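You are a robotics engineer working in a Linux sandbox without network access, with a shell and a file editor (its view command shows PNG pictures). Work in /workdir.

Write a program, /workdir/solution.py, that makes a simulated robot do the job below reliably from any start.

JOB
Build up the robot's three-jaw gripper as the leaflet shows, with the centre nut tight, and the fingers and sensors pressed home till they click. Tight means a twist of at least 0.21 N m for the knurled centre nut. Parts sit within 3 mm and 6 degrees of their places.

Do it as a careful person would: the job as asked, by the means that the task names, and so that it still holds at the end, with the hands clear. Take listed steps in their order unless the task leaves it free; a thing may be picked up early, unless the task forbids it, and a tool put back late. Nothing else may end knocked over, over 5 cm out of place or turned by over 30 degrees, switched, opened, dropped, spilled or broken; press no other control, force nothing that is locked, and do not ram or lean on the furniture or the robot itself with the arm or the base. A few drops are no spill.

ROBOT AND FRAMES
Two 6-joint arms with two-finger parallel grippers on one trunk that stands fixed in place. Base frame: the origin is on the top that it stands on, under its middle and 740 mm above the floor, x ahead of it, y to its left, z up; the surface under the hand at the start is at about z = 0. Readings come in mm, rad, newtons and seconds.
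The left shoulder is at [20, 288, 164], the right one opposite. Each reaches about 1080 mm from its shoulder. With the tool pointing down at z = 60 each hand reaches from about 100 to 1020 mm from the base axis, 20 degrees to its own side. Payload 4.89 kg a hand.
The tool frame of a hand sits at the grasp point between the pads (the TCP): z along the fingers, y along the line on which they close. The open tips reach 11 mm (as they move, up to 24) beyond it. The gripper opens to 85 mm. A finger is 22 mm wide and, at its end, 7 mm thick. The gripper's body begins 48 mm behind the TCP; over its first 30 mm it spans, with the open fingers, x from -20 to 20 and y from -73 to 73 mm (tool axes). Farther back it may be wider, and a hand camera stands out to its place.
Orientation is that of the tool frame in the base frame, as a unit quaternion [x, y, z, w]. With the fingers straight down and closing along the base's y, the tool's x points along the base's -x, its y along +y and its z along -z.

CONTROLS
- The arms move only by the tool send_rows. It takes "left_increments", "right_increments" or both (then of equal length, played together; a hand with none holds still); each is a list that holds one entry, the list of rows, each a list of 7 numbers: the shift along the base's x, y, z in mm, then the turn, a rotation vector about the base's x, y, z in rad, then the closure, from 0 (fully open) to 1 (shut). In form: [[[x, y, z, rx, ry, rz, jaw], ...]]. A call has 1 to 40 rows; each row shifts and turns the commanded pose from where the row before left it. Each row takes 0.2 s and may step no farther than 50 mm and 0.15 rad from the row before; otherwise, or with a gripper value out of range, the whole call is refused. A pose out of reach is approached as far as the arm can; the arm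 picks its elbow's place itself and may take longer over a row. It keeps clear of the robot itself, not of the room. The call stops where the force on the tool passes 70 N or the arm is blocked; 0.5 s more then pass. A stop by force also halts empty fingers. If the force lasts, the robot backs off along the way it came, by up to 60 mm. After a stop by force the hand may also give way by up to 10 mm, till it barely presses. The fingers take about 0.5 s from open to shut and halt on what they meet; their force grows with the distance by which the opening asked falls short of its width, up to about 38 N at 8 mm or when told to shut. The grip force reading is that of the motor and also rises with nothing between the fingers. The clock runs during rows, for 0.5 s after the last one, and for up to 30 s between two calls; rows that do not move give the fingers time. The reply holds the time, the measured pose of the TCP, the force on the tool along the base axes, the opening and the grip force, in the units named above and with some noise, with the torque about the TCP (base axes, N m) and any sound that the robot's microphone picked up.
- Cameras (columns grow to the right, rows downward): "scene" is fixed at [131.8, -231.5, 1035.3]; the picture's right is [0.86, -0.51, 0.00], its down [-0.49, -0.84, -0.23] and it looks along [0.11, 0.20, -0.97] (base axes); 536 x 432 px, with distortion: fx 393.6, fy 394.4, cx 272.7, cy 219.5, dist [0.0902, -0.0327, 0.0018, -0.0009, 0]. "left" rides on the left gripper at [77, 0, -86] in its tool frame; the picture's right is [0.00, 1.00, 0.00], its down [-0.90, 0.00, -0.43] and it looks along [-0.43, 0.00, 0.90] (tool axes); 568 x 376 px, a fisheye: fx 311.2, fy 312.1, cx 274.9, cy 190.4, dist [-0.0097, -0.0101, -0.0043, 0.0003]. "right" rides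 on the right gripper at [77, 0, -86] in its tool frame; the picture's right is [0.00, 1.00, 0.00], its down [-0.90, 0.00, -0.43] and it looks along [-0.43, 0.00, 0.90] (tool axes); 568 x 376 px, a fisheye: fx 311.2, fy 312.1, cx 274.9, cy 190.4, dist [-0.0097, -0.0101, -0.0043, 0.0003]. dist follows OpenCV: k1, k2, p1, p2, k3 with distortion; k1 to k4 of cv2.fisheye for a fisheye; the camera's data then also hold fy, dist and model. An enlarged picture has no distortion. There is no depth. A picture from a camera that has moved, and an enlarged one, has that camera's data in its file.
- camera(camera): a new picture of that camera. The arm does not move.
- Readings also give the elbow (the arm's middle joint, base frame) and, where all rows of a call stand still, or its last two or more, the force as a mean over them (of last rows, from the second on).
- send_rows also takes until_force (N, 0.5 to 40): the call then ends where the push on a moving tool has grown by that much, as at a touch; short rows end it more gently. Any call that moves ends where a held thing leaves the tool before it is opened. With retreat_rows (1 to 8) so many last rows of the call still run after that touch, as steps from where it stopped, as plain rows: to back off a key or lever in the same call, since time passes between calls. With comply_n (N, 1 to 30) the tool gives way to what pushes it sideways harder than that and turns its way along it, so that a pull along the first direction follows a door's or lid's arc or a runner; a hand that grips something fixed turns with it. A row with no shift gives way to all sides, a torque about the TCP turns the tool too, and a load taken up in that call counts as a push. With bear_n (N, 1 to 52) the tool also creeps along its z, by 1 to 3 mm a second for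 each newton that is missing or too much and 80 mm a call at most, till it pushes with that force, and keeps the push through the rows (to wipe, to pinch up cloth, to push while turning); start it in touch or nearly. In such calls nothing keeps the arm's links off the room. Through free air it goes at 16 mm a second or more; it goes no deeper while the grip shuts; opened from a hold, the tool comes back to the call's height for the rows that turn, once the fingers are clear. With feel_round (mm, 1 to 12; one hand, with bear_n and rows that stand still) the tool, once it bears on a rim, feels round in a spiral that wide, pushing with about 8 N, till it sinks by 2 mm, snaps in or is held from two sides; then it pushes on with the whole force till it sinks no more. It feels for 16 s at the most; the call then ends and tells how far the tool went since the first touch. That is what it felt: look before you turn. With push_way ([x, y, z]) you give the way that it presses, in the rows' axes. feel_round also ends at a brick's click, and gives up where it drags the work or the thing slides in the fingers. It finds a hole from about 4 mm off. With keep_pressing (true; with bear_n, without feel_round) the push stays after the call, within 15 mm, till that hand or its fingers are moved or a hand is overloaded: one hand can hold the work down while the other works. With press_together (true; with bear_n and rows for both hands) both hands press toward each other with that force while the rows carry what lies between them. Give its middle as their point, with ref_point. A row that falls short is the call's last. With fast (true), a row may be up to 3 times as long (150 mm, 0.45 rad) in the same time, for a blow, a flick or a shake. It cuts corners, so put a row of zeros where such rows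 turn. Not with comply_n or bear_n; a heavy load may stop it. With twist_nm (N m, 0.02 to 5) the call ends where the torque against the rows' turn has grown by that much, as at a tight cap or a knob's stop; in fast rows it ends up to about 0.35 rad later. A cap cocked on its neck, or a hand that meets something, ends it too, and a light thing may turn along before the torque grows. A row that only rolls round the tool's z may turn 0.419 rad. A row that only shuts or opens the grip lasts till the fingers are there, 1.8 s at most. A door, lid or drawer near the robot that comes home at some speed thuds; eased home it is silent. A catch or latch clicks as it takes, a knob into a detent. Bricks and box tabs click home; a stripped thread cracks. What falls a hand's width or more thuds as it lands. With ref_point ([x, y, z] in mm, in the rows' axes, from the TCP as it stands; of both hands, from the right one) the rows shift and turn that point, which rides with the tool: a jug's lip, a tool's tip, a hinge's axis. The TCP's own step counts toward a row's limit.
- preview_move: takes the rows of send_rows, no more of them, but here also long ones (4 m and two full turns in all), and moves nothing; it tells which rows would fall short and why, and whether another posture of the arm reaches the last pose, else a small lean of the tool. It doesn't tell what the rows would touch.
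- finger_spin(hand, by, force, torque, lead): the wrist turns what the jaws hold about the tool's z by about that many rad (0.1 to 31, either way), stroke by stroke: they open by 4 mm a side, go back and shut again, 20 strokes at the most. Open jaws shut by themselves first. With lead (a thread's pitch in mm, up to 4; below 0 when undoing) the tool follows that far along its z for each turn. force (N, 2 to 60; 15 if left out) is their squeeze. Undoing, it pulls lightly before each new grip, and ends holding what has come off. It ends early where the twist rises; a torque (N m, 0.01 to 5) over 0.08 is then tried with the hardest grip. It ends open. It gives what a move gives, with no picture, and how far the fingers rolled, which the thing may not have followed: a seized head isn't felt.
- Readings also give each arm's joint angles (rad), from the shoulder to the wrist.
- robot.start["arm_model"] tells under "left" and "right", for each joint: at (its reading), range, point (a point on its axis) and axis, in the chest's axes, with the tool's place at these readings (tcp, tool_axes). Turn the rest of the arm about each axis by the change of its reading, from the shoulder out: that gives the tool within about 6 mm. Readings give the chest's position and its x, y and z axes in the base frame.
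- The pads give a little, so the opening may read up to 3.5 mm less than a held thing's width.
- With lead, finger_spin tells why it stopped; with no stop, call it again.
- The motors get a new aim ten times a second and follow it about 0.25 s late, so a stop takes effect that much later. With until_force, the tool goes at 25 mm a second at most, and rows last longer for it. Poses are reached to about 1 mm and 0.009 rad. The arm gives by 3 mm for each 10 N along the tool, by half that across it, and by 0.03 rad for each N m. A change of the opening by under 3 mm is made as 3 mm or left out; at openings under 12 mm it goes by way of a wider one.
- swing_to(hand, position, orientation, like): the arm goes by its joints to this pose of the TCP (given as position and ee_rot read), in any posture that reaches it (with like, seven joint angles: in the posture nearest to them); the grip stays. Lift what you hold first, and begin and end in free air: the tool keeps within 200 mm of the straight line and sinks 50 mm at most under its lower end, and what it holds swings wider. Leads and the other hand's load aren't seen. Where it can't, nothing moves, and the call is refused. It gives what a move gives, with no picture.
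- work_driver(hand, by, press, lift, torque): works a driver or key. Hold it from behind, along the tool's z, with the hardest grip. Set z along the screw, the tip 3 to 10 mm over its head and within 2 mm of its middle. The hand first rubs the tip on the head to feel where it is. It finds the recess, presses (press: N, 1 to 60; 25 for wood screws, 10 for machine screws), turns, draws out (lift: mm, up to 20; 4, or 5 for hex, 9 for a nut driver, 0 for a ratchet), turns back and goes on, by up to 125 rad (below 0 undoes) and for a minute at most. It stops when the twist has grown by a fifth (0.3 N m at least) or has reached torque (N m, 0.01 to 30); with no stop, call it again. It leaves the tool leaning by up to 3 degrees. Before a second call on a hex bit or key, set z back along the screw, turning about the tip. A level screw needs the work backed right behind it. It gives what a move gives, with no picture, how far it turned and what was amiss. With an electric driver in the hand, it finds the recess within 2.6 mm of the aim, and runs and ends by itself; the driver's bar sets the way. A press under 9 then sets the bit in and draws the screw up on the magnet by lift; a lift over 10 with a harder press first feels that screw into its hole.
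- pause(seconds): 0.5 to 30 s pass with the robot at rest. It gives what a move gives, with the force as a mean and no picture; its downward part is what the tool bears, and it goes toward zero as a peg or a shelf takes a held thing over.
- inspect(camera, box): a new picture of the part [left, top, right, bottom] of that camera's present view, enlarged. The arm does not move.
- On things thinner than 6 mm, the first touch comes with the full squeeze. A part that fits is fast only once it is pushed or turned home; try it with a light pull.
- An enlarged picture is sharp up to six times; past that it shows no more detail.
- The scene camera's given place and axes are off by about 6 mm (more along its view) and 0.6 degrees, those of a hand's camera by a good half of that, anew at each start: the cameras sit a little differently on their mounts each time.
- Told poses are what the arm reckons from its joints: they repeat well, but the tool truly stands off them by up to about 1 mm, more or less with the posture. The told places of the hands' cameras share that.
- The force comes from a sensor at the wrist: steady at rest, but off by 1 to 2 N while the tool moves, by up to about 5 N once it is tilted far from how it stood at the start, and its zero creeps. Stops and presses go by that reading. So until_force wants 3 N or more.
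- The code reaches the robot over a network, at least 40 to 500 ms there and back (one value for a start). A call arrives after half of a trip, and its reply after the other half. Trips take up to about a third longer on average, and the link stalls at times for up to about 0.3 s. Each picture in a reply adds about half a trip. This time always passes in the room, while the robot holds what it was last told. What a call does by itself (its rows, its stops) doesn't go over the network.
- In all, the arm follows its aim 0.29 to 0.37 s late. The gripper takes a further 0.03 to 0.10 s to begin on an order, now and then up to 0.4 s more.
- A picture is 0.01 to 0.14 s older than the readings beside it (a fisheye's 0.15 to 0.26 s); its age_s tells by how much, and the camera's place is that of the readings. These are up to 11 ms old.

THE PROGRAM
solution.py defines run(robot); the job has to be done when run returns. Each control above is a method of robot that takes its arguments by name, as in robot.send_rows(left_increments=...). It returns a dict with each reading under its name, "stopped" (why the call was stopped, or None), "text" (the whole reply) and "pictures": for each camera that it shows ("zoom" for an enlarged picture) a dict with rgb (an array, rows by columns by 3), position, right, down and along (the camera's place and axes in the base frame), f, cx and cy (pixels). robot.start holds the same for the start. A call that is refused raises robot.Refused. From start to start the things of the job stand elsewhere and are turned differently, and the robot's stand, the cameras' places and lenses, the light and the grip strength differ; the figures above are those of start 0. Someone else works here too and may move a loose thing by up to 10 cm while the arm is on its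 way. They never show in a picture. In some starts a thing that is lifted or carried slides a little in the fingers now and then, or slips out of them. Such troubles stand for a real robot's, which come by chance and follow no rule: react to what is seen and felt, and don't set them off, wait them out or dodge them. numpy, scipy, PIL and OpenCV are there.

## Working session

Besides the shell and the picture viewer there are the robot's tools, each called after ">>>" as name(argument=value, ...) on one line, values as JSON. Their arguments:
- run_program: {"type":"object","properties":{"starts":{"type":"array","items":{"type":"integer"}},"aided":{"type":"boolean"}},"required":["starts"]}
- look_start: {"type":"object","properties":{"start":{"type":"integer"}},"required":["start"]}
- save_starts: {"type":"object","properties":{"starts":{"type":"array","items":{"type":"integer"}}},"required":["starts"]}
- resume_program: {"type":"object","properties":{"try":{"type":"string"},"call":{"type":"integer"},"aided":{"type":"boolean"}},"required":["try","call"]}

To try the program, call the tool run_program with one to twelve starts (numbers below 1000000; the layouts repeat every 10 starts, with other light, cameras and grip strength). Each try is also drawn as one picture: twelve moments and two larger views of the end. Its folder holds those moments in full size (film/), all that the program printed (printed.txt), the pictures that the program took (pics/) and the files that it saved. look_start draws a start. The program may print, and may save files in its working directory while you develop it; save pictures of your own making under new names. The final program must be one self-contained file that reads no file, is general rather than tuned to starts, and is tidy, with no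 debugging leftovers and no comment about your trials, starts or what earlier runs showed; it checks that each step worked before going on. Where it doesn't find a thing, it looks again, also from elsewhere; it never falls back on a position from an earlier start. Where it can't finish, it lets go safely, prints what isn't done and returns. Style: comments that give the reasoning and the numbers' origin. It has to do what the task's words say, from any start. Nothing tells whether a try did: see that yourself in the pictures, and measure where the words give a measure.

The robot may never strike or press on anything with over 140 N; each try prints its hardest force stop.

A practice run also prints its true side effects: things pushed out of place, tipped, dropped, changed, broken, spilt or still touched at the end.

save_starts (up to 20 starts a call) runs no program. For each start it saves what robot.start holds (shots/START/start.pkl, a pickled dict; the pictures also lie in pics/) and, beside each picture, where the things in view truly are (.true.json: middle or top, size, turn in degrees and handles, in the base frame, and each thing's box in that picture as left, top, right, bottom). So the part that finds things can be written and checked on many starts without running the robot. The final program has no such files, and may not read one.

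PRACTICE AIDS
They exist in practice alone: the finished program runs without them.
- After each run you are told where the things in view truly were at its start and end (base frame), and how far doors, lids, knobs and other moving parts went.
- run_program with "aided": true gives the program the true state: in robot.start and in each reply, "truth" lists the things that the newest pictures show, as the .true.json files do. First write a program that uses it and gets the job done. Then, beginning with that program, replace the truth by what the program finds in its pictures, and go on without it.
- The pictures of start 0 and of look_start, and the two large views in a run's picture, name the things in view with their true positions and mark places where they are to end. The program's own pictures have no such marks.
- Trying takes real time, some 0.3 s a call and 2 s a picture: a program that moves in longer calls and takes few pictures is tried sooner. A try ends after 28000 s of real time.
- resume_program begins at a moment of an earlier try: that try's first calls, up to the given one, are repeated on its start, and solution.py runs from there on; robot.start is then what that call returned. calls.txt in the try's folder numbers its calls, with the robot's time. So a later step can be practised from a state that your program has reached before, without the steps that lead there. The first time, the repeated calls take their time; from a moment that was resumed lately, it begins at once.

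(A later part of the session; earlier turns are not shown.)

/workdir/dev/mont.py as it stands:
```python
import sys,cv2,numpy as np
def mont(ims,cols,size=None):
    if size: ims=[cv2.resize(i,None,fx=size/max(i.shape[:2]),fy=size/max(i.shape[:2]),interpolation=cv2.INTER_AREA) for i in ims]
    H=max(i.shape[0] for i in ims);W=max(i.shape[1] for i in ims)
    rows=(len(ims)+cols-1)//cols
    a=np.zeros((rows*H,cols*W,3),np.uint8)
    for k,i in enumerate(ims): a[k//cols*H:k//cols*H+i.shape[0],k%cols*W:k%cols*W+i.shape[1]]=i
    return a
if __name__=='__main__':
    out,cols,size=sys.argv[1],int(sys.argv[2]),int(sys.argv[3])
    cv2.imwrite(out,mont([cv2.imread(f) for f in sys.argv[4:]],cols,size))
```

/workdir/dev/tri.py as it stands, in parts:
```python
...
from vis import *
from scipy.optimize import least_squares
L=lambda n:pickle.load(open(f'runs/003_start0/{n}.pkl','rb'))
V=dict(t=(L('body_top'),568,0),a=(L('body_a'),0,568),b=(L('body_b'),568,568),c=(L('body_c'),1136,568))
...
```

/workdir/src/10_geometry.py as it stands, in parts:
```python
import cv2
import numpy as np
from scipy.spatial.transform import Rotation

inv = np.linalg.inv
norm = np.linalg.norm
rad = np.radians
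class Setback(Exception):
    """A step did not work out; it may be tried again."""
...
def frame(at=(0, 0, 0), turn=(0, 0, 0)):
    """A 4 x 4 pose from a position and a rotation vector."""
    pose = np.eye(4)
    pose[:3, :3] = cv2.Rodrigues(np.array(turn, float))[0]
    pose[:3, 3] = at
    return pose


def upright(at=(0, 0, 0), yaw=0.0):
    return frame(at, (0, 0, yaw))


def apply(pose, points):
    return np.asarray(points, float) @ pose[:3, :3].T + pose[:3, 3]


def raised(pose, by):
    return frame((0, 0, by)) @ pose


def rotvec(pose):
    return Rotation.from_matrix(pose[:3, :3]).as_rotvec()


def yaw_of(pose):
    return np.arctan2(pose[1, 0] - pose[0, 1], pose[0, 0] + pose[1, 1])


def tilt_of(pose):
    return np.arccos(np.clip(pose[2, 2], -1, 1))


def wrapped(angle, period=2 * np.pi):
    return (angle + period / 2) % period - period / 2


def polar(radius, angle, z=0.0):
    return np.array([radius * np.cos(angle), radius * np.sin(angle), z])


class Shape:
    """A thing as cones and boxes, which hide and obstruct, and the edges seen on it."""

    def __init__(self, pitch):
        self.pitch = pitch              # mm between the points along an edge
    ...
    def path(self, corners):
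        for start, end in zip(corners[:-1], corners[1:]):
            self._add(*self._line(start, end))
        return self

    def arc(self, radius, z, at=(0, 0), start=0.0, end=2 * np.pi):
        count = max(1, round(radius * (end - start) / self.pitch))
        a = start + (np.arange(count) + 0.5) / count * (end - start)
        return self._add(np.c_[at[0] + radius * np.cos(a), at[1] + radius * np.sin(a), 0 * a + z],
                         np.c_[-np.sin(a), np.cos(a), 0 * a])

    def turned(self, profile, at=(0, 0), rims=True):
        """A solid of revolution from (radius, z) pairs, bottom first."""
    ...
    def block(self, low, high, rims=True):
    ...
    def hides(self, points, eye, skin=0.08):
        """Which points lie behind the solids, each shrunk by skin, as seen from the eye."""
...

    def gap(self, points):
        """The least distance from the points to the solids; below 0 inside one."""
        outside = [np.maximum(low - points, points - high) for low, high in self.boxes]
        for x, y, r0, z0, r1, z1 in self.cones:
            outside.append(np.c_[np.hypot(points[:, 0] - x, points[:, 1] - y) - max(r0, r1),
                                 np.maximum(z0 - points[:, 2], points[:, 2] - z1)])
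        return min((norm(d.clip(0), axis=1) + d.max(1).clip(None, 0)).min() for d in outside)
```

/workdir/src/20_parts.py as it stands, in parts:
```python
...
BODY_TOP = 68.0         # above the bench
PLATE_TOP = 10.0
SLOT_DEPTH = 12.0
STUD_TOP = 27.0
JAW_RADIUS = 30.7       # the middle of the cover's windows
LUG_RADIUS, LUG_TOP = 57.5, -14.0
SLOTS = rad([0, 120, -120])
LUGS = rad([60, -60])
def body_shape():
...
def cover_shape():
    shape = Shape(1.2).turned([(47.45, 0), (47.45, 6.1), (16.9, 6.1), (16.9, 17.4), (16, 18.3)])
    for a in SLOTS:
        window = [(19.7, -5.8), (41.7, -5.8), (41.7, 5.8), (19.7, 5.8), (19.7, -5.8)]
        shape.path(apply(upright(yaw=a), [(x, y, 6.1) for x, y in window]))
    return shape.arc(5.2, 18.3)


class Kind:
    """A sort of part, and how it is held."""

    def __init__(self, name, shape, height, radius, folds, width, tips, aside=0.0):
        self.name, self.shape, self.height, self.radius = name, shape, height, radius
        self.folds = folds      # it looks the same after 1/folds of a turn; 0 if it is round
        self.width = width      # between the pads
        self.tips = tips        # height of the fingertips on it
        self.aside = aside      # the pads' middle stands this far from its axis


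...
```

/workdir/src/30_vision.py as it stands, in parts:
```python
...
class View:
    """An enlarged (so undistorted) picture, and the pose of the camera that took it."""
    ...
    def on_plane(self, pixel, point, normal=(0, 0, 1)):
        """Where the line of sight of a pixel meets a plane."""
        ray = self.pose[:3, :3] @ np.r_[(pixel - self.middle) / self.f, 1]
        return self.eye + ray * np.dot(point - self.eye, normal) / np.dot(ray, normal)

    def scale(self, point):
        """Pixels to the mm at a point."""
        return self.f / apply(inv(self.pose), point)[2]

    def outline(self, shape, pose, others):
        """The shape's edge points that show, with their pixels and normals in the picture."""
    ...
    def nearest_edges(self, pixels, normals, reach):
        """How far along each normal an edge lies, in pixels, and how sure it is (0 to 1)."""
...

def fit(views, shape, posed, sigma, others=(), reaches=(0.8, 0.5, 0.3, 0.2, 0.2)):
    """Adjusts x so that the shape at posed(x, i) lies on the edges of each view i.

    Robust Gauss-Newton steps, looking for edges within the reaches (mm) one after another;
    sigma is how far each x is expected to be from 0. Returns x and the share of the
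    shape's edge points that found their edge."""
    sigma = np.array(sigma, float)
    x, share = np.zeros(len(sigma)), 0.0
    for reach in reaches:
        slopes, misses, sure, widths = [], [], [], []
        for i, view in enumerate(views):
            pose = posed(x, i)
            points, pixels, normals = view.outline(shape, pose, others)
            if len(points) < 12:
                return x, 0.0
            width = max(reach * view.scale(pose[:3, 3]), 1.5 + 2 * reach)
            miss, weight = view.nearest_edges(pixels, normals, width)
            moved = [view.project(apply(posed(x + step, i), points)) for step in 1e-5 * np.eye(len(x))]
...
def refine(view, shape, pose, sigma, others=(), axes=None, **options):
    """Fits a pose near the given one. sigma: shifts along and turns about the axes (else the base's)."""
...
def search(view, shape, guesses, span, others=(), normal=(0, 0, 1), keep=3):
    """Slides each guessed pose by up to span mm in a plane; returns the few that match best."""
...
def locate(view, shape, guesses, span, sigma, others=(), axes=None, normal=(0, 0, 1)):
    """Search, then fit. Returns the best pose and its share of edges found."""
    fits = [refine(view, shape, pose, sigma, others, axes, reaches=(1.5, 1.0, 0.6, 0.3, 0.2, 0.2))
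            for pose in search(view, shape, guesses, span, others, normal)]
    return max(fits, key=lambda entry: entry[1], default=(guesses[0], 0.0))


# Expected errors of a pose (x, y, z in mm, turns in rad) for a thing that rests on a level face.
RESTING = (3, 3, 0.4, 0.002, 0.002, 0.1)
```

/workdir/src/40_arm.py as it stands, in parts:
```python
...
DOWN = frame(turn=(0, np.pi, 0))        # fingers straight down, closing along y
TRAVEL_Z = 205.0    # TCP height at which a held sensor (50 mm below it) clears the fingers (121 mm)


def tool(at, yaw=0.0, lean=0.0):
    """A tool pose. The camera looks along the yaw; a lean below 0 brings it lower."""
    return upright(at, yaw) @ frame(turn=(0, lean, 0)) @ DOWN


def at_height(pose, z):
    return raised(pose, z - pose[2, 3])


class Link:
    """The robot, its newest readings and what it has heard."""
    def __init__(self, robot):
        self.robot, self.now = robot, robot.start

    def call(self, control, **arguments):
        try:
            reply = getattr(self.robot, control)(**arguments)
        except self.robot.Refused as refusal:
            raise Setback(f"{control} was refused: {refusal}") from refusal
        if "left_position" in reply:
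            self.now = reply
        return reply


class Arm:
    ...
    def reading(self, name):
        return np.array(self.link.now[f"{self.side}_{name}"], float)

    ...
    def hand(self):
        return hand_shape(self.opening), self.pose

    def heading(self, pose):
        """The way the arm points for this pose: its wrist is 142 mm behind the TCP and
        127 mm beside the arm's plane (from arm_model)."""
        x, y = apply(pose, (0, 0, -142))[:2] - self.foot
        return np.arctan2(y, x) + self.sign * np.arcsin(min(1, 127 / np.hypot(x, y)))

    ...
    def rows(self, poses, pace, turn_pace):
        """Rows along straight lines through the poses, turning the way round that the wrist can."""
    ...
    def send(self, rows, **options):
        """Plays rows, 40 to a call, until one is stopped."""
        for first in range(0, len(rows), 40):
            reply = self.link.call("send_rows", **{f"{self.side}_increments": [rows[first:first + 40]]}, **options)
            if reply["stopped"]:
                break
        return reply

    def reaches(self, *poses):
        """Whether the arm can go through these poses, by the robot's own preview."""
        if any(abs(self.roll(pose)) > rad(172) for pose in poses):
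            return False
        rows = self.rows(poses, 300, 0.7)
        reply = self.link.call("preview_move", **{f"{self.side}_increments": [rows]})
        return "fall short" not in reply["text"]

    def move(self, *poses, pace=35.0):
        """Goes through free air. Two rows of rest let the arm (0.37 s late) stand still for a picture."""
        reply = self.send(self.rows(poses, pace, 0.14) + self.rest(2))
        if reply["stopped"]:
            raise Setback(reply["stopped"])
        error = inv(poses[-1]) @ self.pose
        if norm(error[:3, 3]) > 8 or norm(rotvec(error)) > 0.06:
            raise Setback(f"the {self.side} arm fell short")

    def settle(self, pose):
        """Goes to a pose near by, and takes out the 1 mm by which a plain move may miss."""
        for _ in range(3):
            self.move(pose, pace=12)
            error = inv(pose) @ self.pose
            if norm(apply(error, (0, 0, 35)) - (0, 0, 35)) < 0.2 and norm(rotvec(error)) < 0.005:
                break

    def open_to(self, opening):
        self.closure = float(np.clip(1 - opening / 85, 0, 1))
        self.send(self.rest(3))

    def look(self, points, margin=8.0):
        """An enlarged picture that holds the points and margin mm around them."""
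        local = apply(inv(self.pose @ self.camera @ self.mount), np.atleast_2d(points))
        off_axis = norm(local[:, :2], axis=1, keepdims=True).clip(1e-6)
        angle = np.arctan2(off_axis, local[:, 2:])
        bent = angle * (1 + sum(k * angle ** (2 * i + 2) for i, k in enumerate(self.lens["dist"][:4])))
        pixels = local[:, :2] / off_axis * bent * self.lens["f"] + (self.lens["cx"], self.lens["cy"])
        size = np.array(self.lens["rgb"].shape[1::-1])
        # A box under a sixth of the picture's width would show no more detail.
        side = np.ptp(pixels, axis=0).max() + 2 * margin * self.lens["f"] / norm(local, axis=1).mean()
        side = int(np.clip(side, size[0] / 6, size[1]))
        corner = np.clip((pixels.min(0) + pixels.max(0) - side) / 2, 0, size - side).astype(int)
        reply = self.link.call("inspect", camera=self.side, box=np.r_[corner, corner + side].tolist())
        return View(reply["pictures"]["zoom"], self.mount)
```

```bash
cd /workdir && cat runs/010_start1*/printed.txt | head; python3 - <<'E'
import pickle,cv2,sys
sys.path.insert(0,'dev')
from mont import mont
ims=[]
for s in (10,12,13,15,17,19):
    d=pickle.load(open(f'runs/010_start{s}/survey.pkl','rb'))
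    for k in ('left','right'): ims.append(d[k]['rgb'][:,:,::-1].copy()); print(d[k]['f'],d[k]['rgb'].shape,end='; ')
cv2.imwrite('v/m.jpg',mont(ims,4,480))
E
```

```text
657.7 (568, 568, 3); 656.3 (568, 568, 3); 658.1 (568, 568, 3); 654.0 (568, 568, 3); 655.0 (568, 568, 3); 655.3 (568, 568, 3); 656.7 (568, 568, 3); 655.7 (568, 568, 3); 656.7 (568, 568, 3); 655.0 (568, 568, 3); 656.7 (568, 568, 3); 654.0 (568, 568, 3); 
```

View /workdir/v/m.jpg

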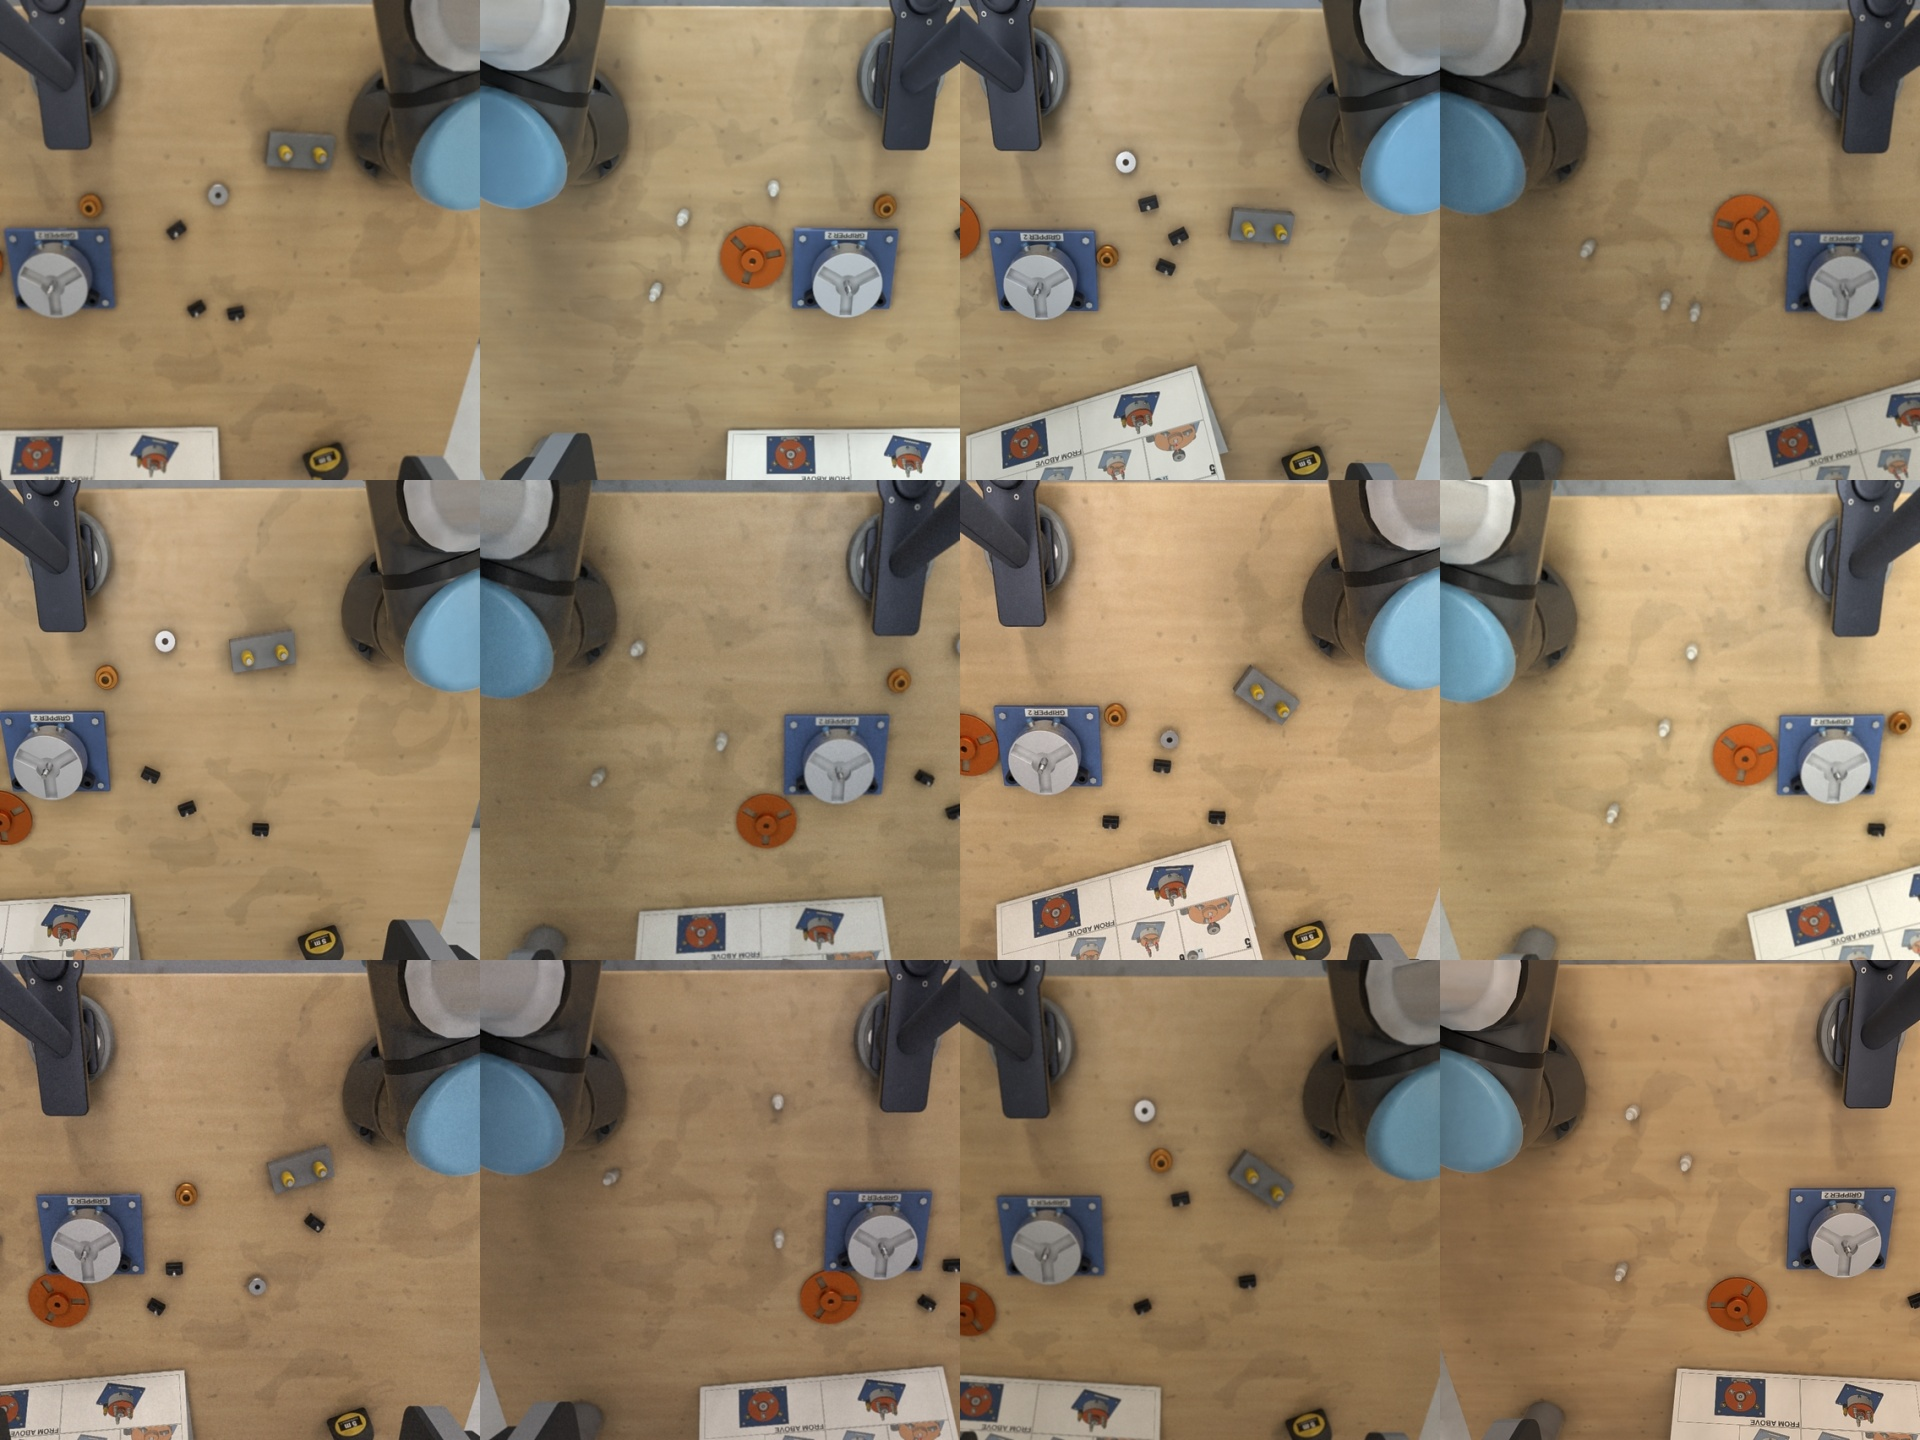

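```bash
cd /workdir && cat > dev/col.py <<'E'
import pickle,cv2,sys,numpy as np
sys.path.insert(0,'dev')
from mont import mont
def tints(rgb):
    log=np.log(cv2.GaussianBlur(rgb.astype(np.float32),(0,0),1.0)+8)
    warm=log[...,0]-log[...,2]
    wood=(warm>0.2)&(warm<0.8)
    d=log-np.median(log[wood],0)
    return d[...,0]-d[...,2], d[...,0]-d[...,1], d[...,1], np.median(warm[wood]), np.median(rgb[wood],0)
if __name__=='__main__':
    ims=[]
    for s in range(10,20):
        d=pickle.load(open(f'runs/010_start{s}/survey.pkl','rb'))
        for k in ('left','right'):
            w,r,l,m,c=tints(d[k]['rgb']); print(s,k,round(m,2),c,end=' | ')
            o=np.full((568,568,3),(90,140,110),np.uint8)
            o[w<-.2]=(200,200,200); o[(w<-.8)]=(255,0,0); o[(l<-.85)&(w>-.8)&(w<-.2)]=0
            o[w>.35]=(0,120,200); o[(w>.35)&(r>.45)]=(0,0,255); o[(w>.35)&(r<.1)]=(0,255,255)
            if s in (10,12,13,15,17,19): ims.append(o)
    cv2.imwrite('v/m.png',mont(ims,4,480))
E
python3 dev/col.py
```

```text
10 left 0.48 [158. 132.  94.] | 10 right 0.38 [163. 144. 108.] | 11 left 0.49 [189. 159. 112.] | 11 right 0.48 [186. 159. 112.] | 12 left 0.39 [161. 140. 106.] | 12 right 0.45 [138. 117.  85.] | 13 left 0.45 [168. 142. 104.] | 13 right 0.41 [148. 128.  95.] | 14 left 0.41 [150. 129.  96.] | 14 right 0.44 [170. 144. 106.] | 15 left 0.48 [187. 154. 113.] | 15 right 0.45 [195. 167. 121.] | 16 left 0.44 [153. 128.  95.] | 16 right 0.42 [157. 135. 100.] | 17 left 0.47 [157. 127.  94.] | 17 right 0.47 [140. 113.  84.] | 18 left 0.43 [158. 133.  99.] | 18 right 0.5 [185. 148. 108.] | 19 left 0.53 [139. 112.  78.] | 19 right 0.57 [165. 129.  89.] | 
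```

View /workdir/v/m.png

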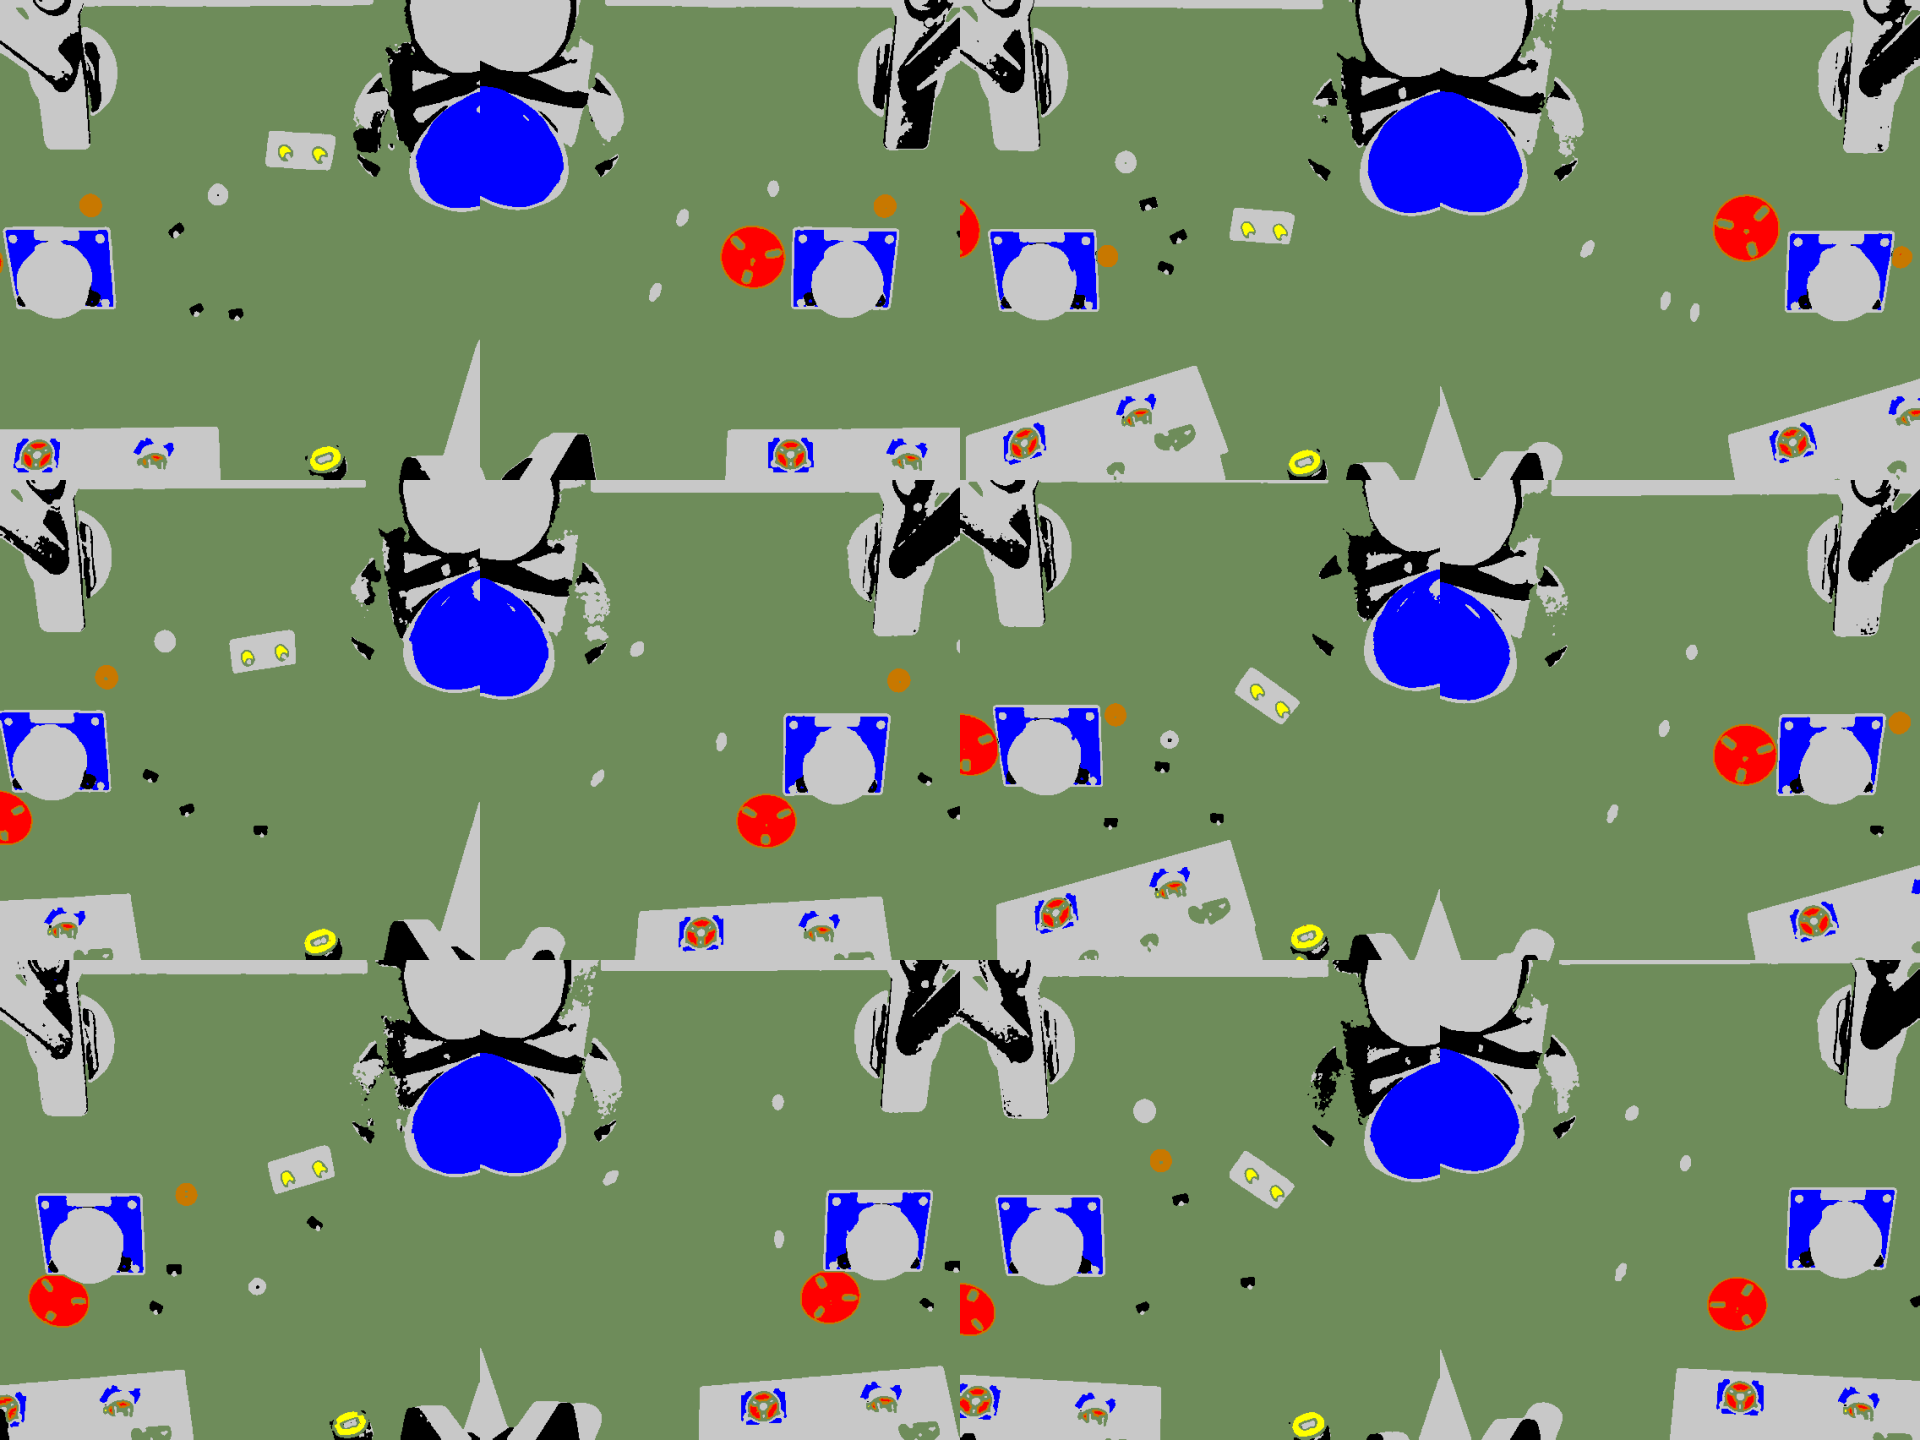

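```bash
cd /workdir && cat dev/exp2.py; grep -v head runs/009_start10/printed.txt | cut -c1-110 | head -42
```

```text
def run(robot):
    link=Link(robot); R=Arm(link,'right'); t0=time.time(); print('wall',time.strftime('%H:%M:%S'))
    cmd=R.pose
    def go(rows,tag,**k):
        nonlocal cmd
        t=time.time()
        for r in rows:
            c=frame(turn=r[3:6])@cmd; c[:3,3]=cmd[:3,3]+r[:3]; cmd=c
        ts=link.now['t']; R.send(rows,**k); p=R.pose
        print(tag,'err',(p[:3,3]-cmd[:3,3]).round(2),(rotvec(p@inv(cmd))*1000).round(0),'sim %.1f real %.1f'%(link.now['t']-ts,time.time()-t))
    go(R.rows([tool((300,-50,200),1)],35,.14),'far')
    for i in range(2): go(R.rest(1),'rest')
    for d in (.1,.1,.3,.3,.3,-.3,-.3,-.3,1,1,-1,-1,3,3,-3,-3): go([[d,0,0,0,0,0,0]],'x%g'%d)
    for d in (-1,-1,-3,-3,-10,-10): go([[0,0,d,0,0,0,0]],'z%g'%d)
    for d in (-1,-1): go([[0,0,d,0,0,0,0]]*5,'zz%g'%d,until_force=5)
    for d in (.005,.005,-.005): go([[0,0,0,d,0,0,0]],'r%g'%d)
    go(R.rest(20),'rest20')
    t=time.time(); R.look([260,-50,60],50); print('zoom',time.time()-t)
    t=time.time(); link.call('camera',camera='right'); print('cam',time.time()-t)
    t=time.time(); R.reaches(tool((200,200,100),2)); print('prev',time.time()-t)
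    print('wall',time.strftime('%H:%M:%S'))
wall 09:31:29
far err [-0.8  0.5 -0.8] [-4. -0.  2.] sim 3.1 real 3.4
rest err [-0.5  0.3 -0.7] [-4. -2. -1.] sim 0.9 real 1.0
rest err [-0.5  0.3 -0.7] [-4. -2. -1.] sim 1.0 real 1.6
x0.1 err [-0.6  0.3 -0.7] [-4. -2. -1.] sim 0.9 real 1.3
x0.1 err [-0.7  0.3 -0.7] [-4. -2. -1.] sim 0.9 real 2.2
x0.3 err [-1.   0.3 -0.7] [-4. -2. -1.] sim 1.0 real 1.0
x0.3 err [ 0.1  0.5 -0.8] [-4. -2. -1.] sim 0.9 real 1.0
x0.3 err [-0.3  0.5 -0.8] [-4. -2. -1.] sim 0.9 real 1.1
x-0.3 err [-0.   0.5 -0.8] [-4. -2. -1.] sim 0.9 real 1.5
x-0.3 err [ 0.3  0.5 -0.8] [-4. -2. -1.] sim 0.9 real 1.1
x-0.3 err [-0.6  0.3 -0.6] [-4. -2. -1.] sim 1.0 real 2.2
x1 err [-0.5  0.3 -0.6] [-4. -2. -1.] sim 0.9 real 1.0
x1 err [-0.6 -0.8 -0.5] [-4. -2. -1.] sim 0.9 real 1.3
x-1 err [-0.8  0.2 -0.6] [-4. -2. -1.] sim 0.9 real 1.2
x-1 err [-0.6  0.3 -0.6] [-4. -2. -1.] sim 1.0 real 1.1
x3 err [-0.5 -0.3 -0.8] [-2. -1. -1.] sim 0.9 real 1.0
x3 err [-0.4  0.1 -0.9] [-4. -2. -1.] sim 0.9 real 2.2
x-3 err [-0.6 -0.5 -0.9] [-4. -2. -1.] sim 0.9 real 1.3
x-3 err [-0.4  0.3  0.1] [-4. -2. -1.] sim 0.9 real 0.9
z-1 err [-0.8  0.1  0.1] [-4. -2. -1.] sim 1.0 real 1.1
z-1 err [-0.7  0.1 -0.1] [-4. -2. -1.] sim 0.9 real 1.1
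z-3 err [-0.6  0.2  0.1] [-4. -2. -1.] sim 0.9 real 1.3
z-3 err [-0.3  0.1 -0.2] [-4. -2. -1.] sim 1.0 real 2.2
z-10 err [-0.6  0.3  0.1] [-4. -2. -1.] sim 0.9 real 1.3
z-10 err [-0.6  0.  -0.7] [-4. -2. -1.] sim 0.9 real 1.3
zz-1 err [-0.5  0.1  0.2] [-4. -2. -1.] sim 1.7 real 1.9
zz-1 err [-0.5  0.2 -0.6] [-4. -2. -1.] sim 1.8 real 2.3
r0.005 err [-0.5  0.1 -0.7] [1. 1. 1.] sim 0.9 real 2.2
r0.005 err [-0.4  0.1 -0.6] [-4.  1.  1.] sim 0.9 real 1.2
r-0.005 err [-0.4  0.1 -0.6] [1. 1. 1.] sim 0.9 real 1.1
rest20 err [-0.4  0.1 -0.6] [1. 1. 1.] sim 4.8 real 5.0
zoom 4.13990330696106
cam 3.759164571762085
prev 0.30467891693115234
wall 09:32:27
```

```bash
cd /workdir && cat runs/008_start10/printed.txt | cut -c1-230 | tail -n +72 | grep -v "^\[{" | head -40; python3 - <<'E'
import pickle
d=pickle.load(open('shots/0/start.pkl','rb')); print(d.keys())
E
```

```text
  seated [ 0.24 -0.06  0.11] rot [ 0.2  0.2 -0. ] 0.18
  truth [([260.0, -50.0, 104.0], [93.0, 114.0], -111.0, 6)]
gripper finger table [ 140.31 -153.12    0.18] rot [   0.    0. -117.] 0.94
  opening 14.9 29.7 [-0.6  0.2  0.5]
  in hand [ 0.87 -0.46 -0.2 ] rot [-0.   0.5 -0. ] 0.81 abs [ -1.01   1.18 -31.61] rot [ -0.1   0.1 180. ] 14.9
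  body [0. 0. 0.] rot [ 0.  0. -0.] 0.0
  jaw [-0.07 -0.29 -0.  ] rot [ 0.  -0.  -0.1] 0.17
  settled [-0.69 -0.09  0.48] rot [-0.3 -0.2 -0.1]
  call 139
   #140 t=420 send_rows: stopped in row 4 (right hand): FORCE
  touch [-0.92 -0.01 10.41] rot [-0.2  0.4  0.1] [-1.3 -0.2  2.1]
  press [-1.66 -0.75  1.01] rot [-0.1  0.3  0. ] [-0.7 -0.1 27.4] 14.9
SETBACK the right arm fell short [292.6 -50.3 144. ] rot [  -0.2 -179.7   -0. ] 22.7
   #147 t=433 send_rows: right hand out of reach, approached as far as the arm can: row 13 (row 13: the arm would meet the robot's body; short by 26.0 mm and 0.0 rad)
SETBACK the right arm fell short [ 179.5 -279.8  154.2] rot [  0.  179.9  -0.4] 28.9
   #151 t=441 send_rows: right hand out of reach, approached as far as the arm can: row 19 (row 19: the arm would meet the robot's body; short by 26.0 mm and 0.0 rad)
SETBACK the right arm fell short [ 179.1 -279.5  154.7] rot [  -0.2 -179.9   -0.4] 28.9
jaw sensor table [ 90.93 262.52   6.04] rot [ -0.  -0. -94.] 0.81
  opening 13.5 29.4 [-0.7 -0.1  0. ]
  in hand [ 0.23  1.04 -0.1 ] rot [ 1.  -0.1 -0. ] 0.38 abs [  2.74  -0.75 -51.05] rot [  -0.1   -1.2 -179.8] 13.5
  body [ 0.23 -0.04 -0.07] rot [0.  0.  0.1] 0.72
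  settled [0.33 0.14 0.55] rot [ 0.1 -0.2 -0.3]
  call 167
   #168 t=471 send_rows: stopped in row 4 (right hand): FORCE
  touch [-0.29  0.15 16.46] rot [0.1 0.2 0.3] [-0.3 -0.4  0.4]
   #169 t=474 send_rows: heard: snap
  press [-0.01 -0.36 -2.24] rot [0.1 0.2 0.3] [-6.2 -4.2 18. ] 13.5
  seated [ 0.46 -0.28 -0.28] rot [ 0.  -0.4  0. ] 0.81
  truth [([289.0, -100.0, 63.0], [36.0, 89.0], -73.0, 0)]
dict_keys(['stopped', 'text', 't', 'left_position', 'left_ee_rot', 'left_contact_force', 'left_moment', 'left_opening', 'left_gripper_force', 'left_joint angles', 'left_elbow', 'right_position', 'right_ee_rot', 'right_contact_force', 'right_moment', 'right_opening', 'right_gripper_force', 'right_joint angles', 'right_elbow', 'chest position', 'chest axes', 'pictures', 'arm_model'])
```

```bash
cd /workdir && python3 - <<'E'
s=open('src/10_geometry.py').read()
s=s.replace('''import cv2
import numpy as np
''','''from dataclasses import dataclass
from functools import lru_cache
from itertools import islice

import cv2
import numpy as np
''')
s=s.replace('''def polar(radius, angle, z=0.0):
    return np.array([radius * np.cos(angle), radius * np.sin(angle), z])
''','''def polar(radius, angle, z=0.0):
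    return np.array([radius * np.cos(angle), radius * np.sin(angle), z])


def around(count):
    """So many angles, evenly over a full turn."""
    return np.arange(count) * 2 * np.pi / count
''')
s=s.replace('''    def gap(self, points):''','''    def skin(self, pitch):
        """Points on the solids' surfaces, about pitch mm apart."""
        points = []
        for low, high in self.boxes:
            lines = [np.linspace(a, b, 2 + int((b - a) / pitch)) for a, b in zip(low, high)]
            grid = np.stack(np.meshgrid(*lines), -1).reshape(-1, 3)
            points += list(grid[((grid == low) | (grid == high)).any(1)])
        for x, y, r0, z0, r1, z1 in self.cones:
            for radius, z in np.linspace((r0, z0), (r1, z1), 2 + int((z1 - z0) / pitch)):
                points += [polar(radius, a, z) + (x, y, 0) for a in around(24)]
        return np.array(points)

    def gap(self, points):''')
open('src/10_geometry.py','w').write(s)

s=open('src/20_parts.py').read()
i=s.index('class Kind:')
s=s[:i]+'''@dataclass(eq=False)
class Kind:
    """A sort of part: how it looks, how it is held and how it goes into its place."""

    name: str
    shape: Shape
    colour: str
    areas: tuple            # least and most mm2 that show in that colour
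    folds: int = 0          # it looks the same after 1/folds of a turn; 0 if it is round
    widths: tuple = ()      # between the pads, along its y and, if it can be held so too, its x
    tips: float = 0.0       # height of the fingertips on it: as deep a hold as its place allows
    aside: float = 0.0      # the pads stand this far off its axis, to clear what is beside its place
    waist: float = 8.5      # height of the fingertips on it when it is taken up lying
    enter: float = 0.0      # height above its seat at which it first meets the assembly
    clicks: bool = False    # it is a push fit
    stands: float = 0.0     # height of its underside where it is kept
    topples: bool = True    # it can come to lie on its side
    flips: bool = False     # it can come to stand on its head

    def __post_init__(self):
        self.skin = self.shape.skin(5)
        self.heart = np.array([0, 0, self.skin[:, 2].mean()])
        self.radius = norm(self.skin[:, :2], axis=1).max()

    def extent(self, way):
        return (self.skin @ way).max()

    def rests(self):
        """The poses in which it can rest on a level face, the upright one first."""
        turns = [frame(turn=(0, np.pi, 0))] if self.flips else []
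        if self.topples:
            turns += [frame(turn=(0, -np.pi / 2, 0)) @ upright(yaw=side * np.pi / 2)
                      for side in range(len(self.widths))]
        return [upright((0, 0, self.stands))] + [raised(turn, self.extent(-turn[2, :3])) for turn in turns]


BODY = body_shape()
BLOCK = Kind("sensor block", Shape(1.0).block((-42, -20, 0), (42, 20, 24)),
             "grey", (1800, 6500), folds=2, topples=False)
RING = Kind("wedge ring",
            Shape(0.8).turned([(16, 0), (16, 1)], rims=False).arc(5.4, 0).arc(5.4, 22.5)
            .turned([(15.95, 1), (15.95, 10.3), (14.8, 11.5), (10, 11.5), (10, 21.3), (8.8, 22.5)]),
            "bronze", (300, 1400), widths=(20,), tips=12.5, enter=STUD_TOP + SLOT_DEPTH, flips=True)
JAW = Kind("base jaw",
           Shape(0.7).block((-12.9, -7.9, 0), (12.9, 7.9, 11)).block((-9.65, -4.8, 11), (9.65, 4.8, 20.9))
           .turned([(3, 20.9), (3, 29.1), (1.8, 31)]),
           "black", (150, 1100), folds=2, widths=(10, 19.5), tips=13, enter=SLOT_DEPTH)
COVER = Kind("slotted cover", cover_shape(),
             "orange", (2500, 9500), folds=3, widths=(34,), tips=9, aside=3, enter=STUD_TOP, topples=False)
NUT = Kind("centre nut",
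           Shape(0.8).turned([(9, 0), (9, 4.6), (13.8, 4.6), (13.8, 17), (13, 18)], rims=False)
           .arc(9, 0).arc(4.3, 0).arc(13, 18).arc(4.3, 18),
           "grey", (110, 1100), widths=(28,), tips=5.5, enter=STUD_TOP - COVER_TOP, flips=True)
FINGER = Kind("gripper finger",
              Shape(0.8).turned([(7.5, 0), (7.5, 11), (7.5, 23.5), (5, 26.5), (5, 41.2), (3.5, 43.5)]),
              "grey", (110, 1100), widths=(15,), tips=6, enter=10, clicks=True)
SENSOR = Kind("jaw sensor",
              Shape(0.8).turned([(3, 0), (4, 1.5), (4, 18), (7, 18), (7, 44), (5.5, 46),
                                 (3.9, 46), (3.9, 52.4), (3.3, 53)]),
              "yellow", (50, 650), widths=(14,), tips=25, aside=3.5, waist=22, enter=18, clicks=True, stands=6)

# The leaflet's steps: what goes where on the body.
STEPS = ([(RING, upright((0, 0, -SLOT_DEPTH)))]
         + [(JAW, upright(polar(JAW_RADIUS, a, -SLOT_DEPTH), a)) for a in SLOTS]
         + [(COVER, upright()), (NUT, upright((0, 0, COVER_TOP)))]
         + [(FINGER, upright(polar(JAW_RADIUS, a, JAW_TOP), a)) for a in SLOTS]
         + [(SENSOR, upright(polar(LUG_RADIUS, a, LUG_TOP - SENSOR.enter), a)) for a in LUGS])


@dataclass(eq=False)
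class Part:
    """A thing in the room. Until its shape has been fitted it is only a patch of colour."""

    kind: Kind
    pose: np.ndarray
    sure: bool = False

    @property
    def heart(self):
        return apply(self.pose, self.kind.heart)


def tip_reach(opening):
    """How far the fingertips stand beyond the TCP: the arc of their 57 mm links that
    gives the stated 11 mm when open and 24 mm when shut."""
    return np.sqrt(57.15 ** 2 - (opening / 2 - 5.8) ** 2) - 32.9


def hand_shape(opening):
    """The robot's own hand in the tool frame, from its stated sizes: pads, their brackets,
    links, palm, camera and wrist."""
    shape, tip, inner = Shape(1.0), tip_reach(opening), opening / 2
    for side in (-1, 1):
        shape.block((-11, side * inner, tip - 38), (11, side * (inner + 7), tip), rims=False)
        shape.block((-8, side * inner, tip - 38), (8, side * (inner + 16), tip - 7), rims=False)
        shape.block((-19, side * inner, -48), (19, side * (inner + 38), tip - 38), rims=False)
    shape.block((-20, -60, -78), (20, 60, -48), rims=False)
    shape.block((0, -25, -135), (100, 25, -100), rims=False)
    return shape.turned([(45, -170), (45, -90)], rims=False)


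@lru_cache(None)
def hand_points(opening):
    """Points all over the hand, with the camera's front, which hides nothing from its own lens."""
    return hand_shape(opening).block((55, -25, -100), (100, 25, -70), rims=False).skin(5.5)

'''
s=s.replace('''STUD_TOP = 27.0
''','''STUD_TOP, COVER_TOP, JAW_TOP = 27.0, 18.3, 9.0
''').replace("(16, 18.3)]","(16, COVER_TOP)]").replace("arc(5.2, 18.3)","arc(5.2, COVER_TOP)")
open('src/20_parts.py','w').write(s)

s=open('src/30_vision.py').read()
i=s.index('# Expected errors of a pose')
s=s[:i]+'''def colour_masks(view):
    """Which pixels have which colour. Ratios to the bench's wood cancel the light and the
    camera's colour cast; each limit lies about midway between the colours that it parts."""
    log = np.log(cv2.GaussianBlur(view.rgb.astype(np.float32), (0, 0), 1.0) + 8)
    wood = np.abs(log[..., 0] - log[..., 2] - 0.5) < 0.3
    if wood.mean() < 0.02:
        raise Setback("the bench does not show in the picture")
    red, green, blue = np.moveaxis(log - np.median(log[wood], axis=0), 2, 0)
    warmth, redness = red - blue, red - green
    grey, vivid = (warmth < -0.2) & (warmth > -0.8), warmth > 0.35
    return {"grey": grey, "black": grey & (green < -0.7), "blue": warmth < -0.8,
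            "yellow": vivid & (redness < 0.1), "orange": vivid & (redness > 0.45),
            "bronze": vivid & (redness > 0.1) & (redness < 0.45)}


def patches(view, mask, areas, z):
    """The mask's patches whose area at height z is in that range, as (middle pixel, rim on that plane)."""
    level = np.array([0, 0, z])
    # Fringes and lines under about 3 mm wide are no things.
    fringe = 1 + 2 * max(1, int(1.5 * view.scale(view.on_plane(view.size / 2, level))))
    mask = cv2.morphologyEx(mask.astype(np.uint8), cv2.MORPH_OPEN,
                            cv2.getStructuringElement(cv2.MORPH_ELLIPSE, (fringe, fringe)))
    contours, family = cv2.findContours(mask, cv2.RETR_CCOMP, cv2.CHAIN_APPROX_NONE)
    for i, contour in enumerate(contours):
        rim = np.array([view.on_plane(pixel, level)[:2] for pixel in contour[:, 0]], np.float32)
        if family[0, i, 3] < 0 and areas[0] < cv2.contourArea(rim) < areas[1]:
            yield contour[:, 0].mean(0), rim


SURE = 0.55     # a right fit finds 0.65 (black jaws) to 0.95 of its edges, a wrong one under 0.5


def identify(view, kinds, pixel, floors, others):
    """Which of the kinds shows around a pixel, and how it rests on one of the floors (heights)."""
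    best, best_share = None, -1.0
    choices = [(order, kind, raised(rest, floor)) for kind in kinds
               for order, rest in enumerate(kind.rests()) for floor in floors]
    for order, kind, rest in sorted(choices, key=lambda choice: choice[0]):
        if order and best_share > 0.8:
            break
        if abs(rest[2, 2]) < 0.5:
            yaws = around(45)
        else:
            yaws = around(90 // kind.folds) / kind.folds if kind.folds else [0.0]
        heart = apply(rest, kind.heart)
        guesses = [upright(view.on_plane(pixel, heart), yaw) @ frame(-heart) @ rest for yaw in yaws]
        pose, share = locate(view, kind.shape, guesses, 8 + kind.radius / 4, resting(rest), others)
        log('      id', kind.name, order, ps(pose), round(share, 2))  #DEV
        if share > best_share:
            best, best_share = Part(kind, pose, share > SURE), share
    return best


def resting(pose):
    """Expected errors (x, y, z in mm, turns in rad) of a part that stands flat, or else lies."""
    return (3, 3, 0.4, 0.002, 0.002, 0.1) if abs(pose[2, 2]) > 0.999 else (3, 3, 0.6, 0.04, 0.04, 0.1)

'''
open('src/30_vision.py','w').write(s)

s=open('src/40_arm.py').read()
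s=s.replace('''TRAVEL_Z = 205.0    # TCP height at which a held sensor (50 mm below it) clears the fingers (121 mm)
''','''WRIST = (0, 0, -142)                    # in the tool frame, from arm_model
''')
s=s.replace('''        self.robot, self.now = robot, robot.start
''','''        self.robot, self.now = robot, robot.start
        self.heard = ""
''').replace('''            self.now = reply
''','''            self.now = reply
        self.heard += "".join(line for line in reply["text"].splitlines() if "heard" in line)
''')
s=s.replace('''        """The way the arm points for this pose: its wrist is 142 mm behind the TCP and
        127 mm beside the arm's plane (from arm_model)."""
        x, y = apply(pose, (0, 0, -142))[:2] - self.foot''','''        """The way the arm points for this pose: its wrist is 127 mm beside the arm's plane."""
        x, y = apply(pose, WRIST)[:2] - self.foot''')
s=s.replace("return hand_shape(self.opening), self.pose","return hand_shape(self.opening + 2.5), self.pose")
i=s.index('    def move(self'); j=s.index('    def look(self')
s=s[:i]+'''    def move(self, *poses, pace=35.0):
        """Goes through free air. Two rows of rest let the arm (0.37 s late) stand still for a picture."""
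        for route in (poses, poses[-1:]):
            reply = self.send(self.rows(route, pace, 0.14) + self.rest(2))
            if reply["stopped"]:
                raise Setback(reply["stopped"])
            error = inv(poses[-1]) @ self.pose
            if norm(error[:3, 3]) < 4 and norm(rotvec(error)) < 0.04:
                return
        raise Setback(f"the {self.side} arm fell short")

    def line_up(self, pose):
        """Takes out the sideways miss at the fingertips, as far as the arm's 1 mm steps allow."""
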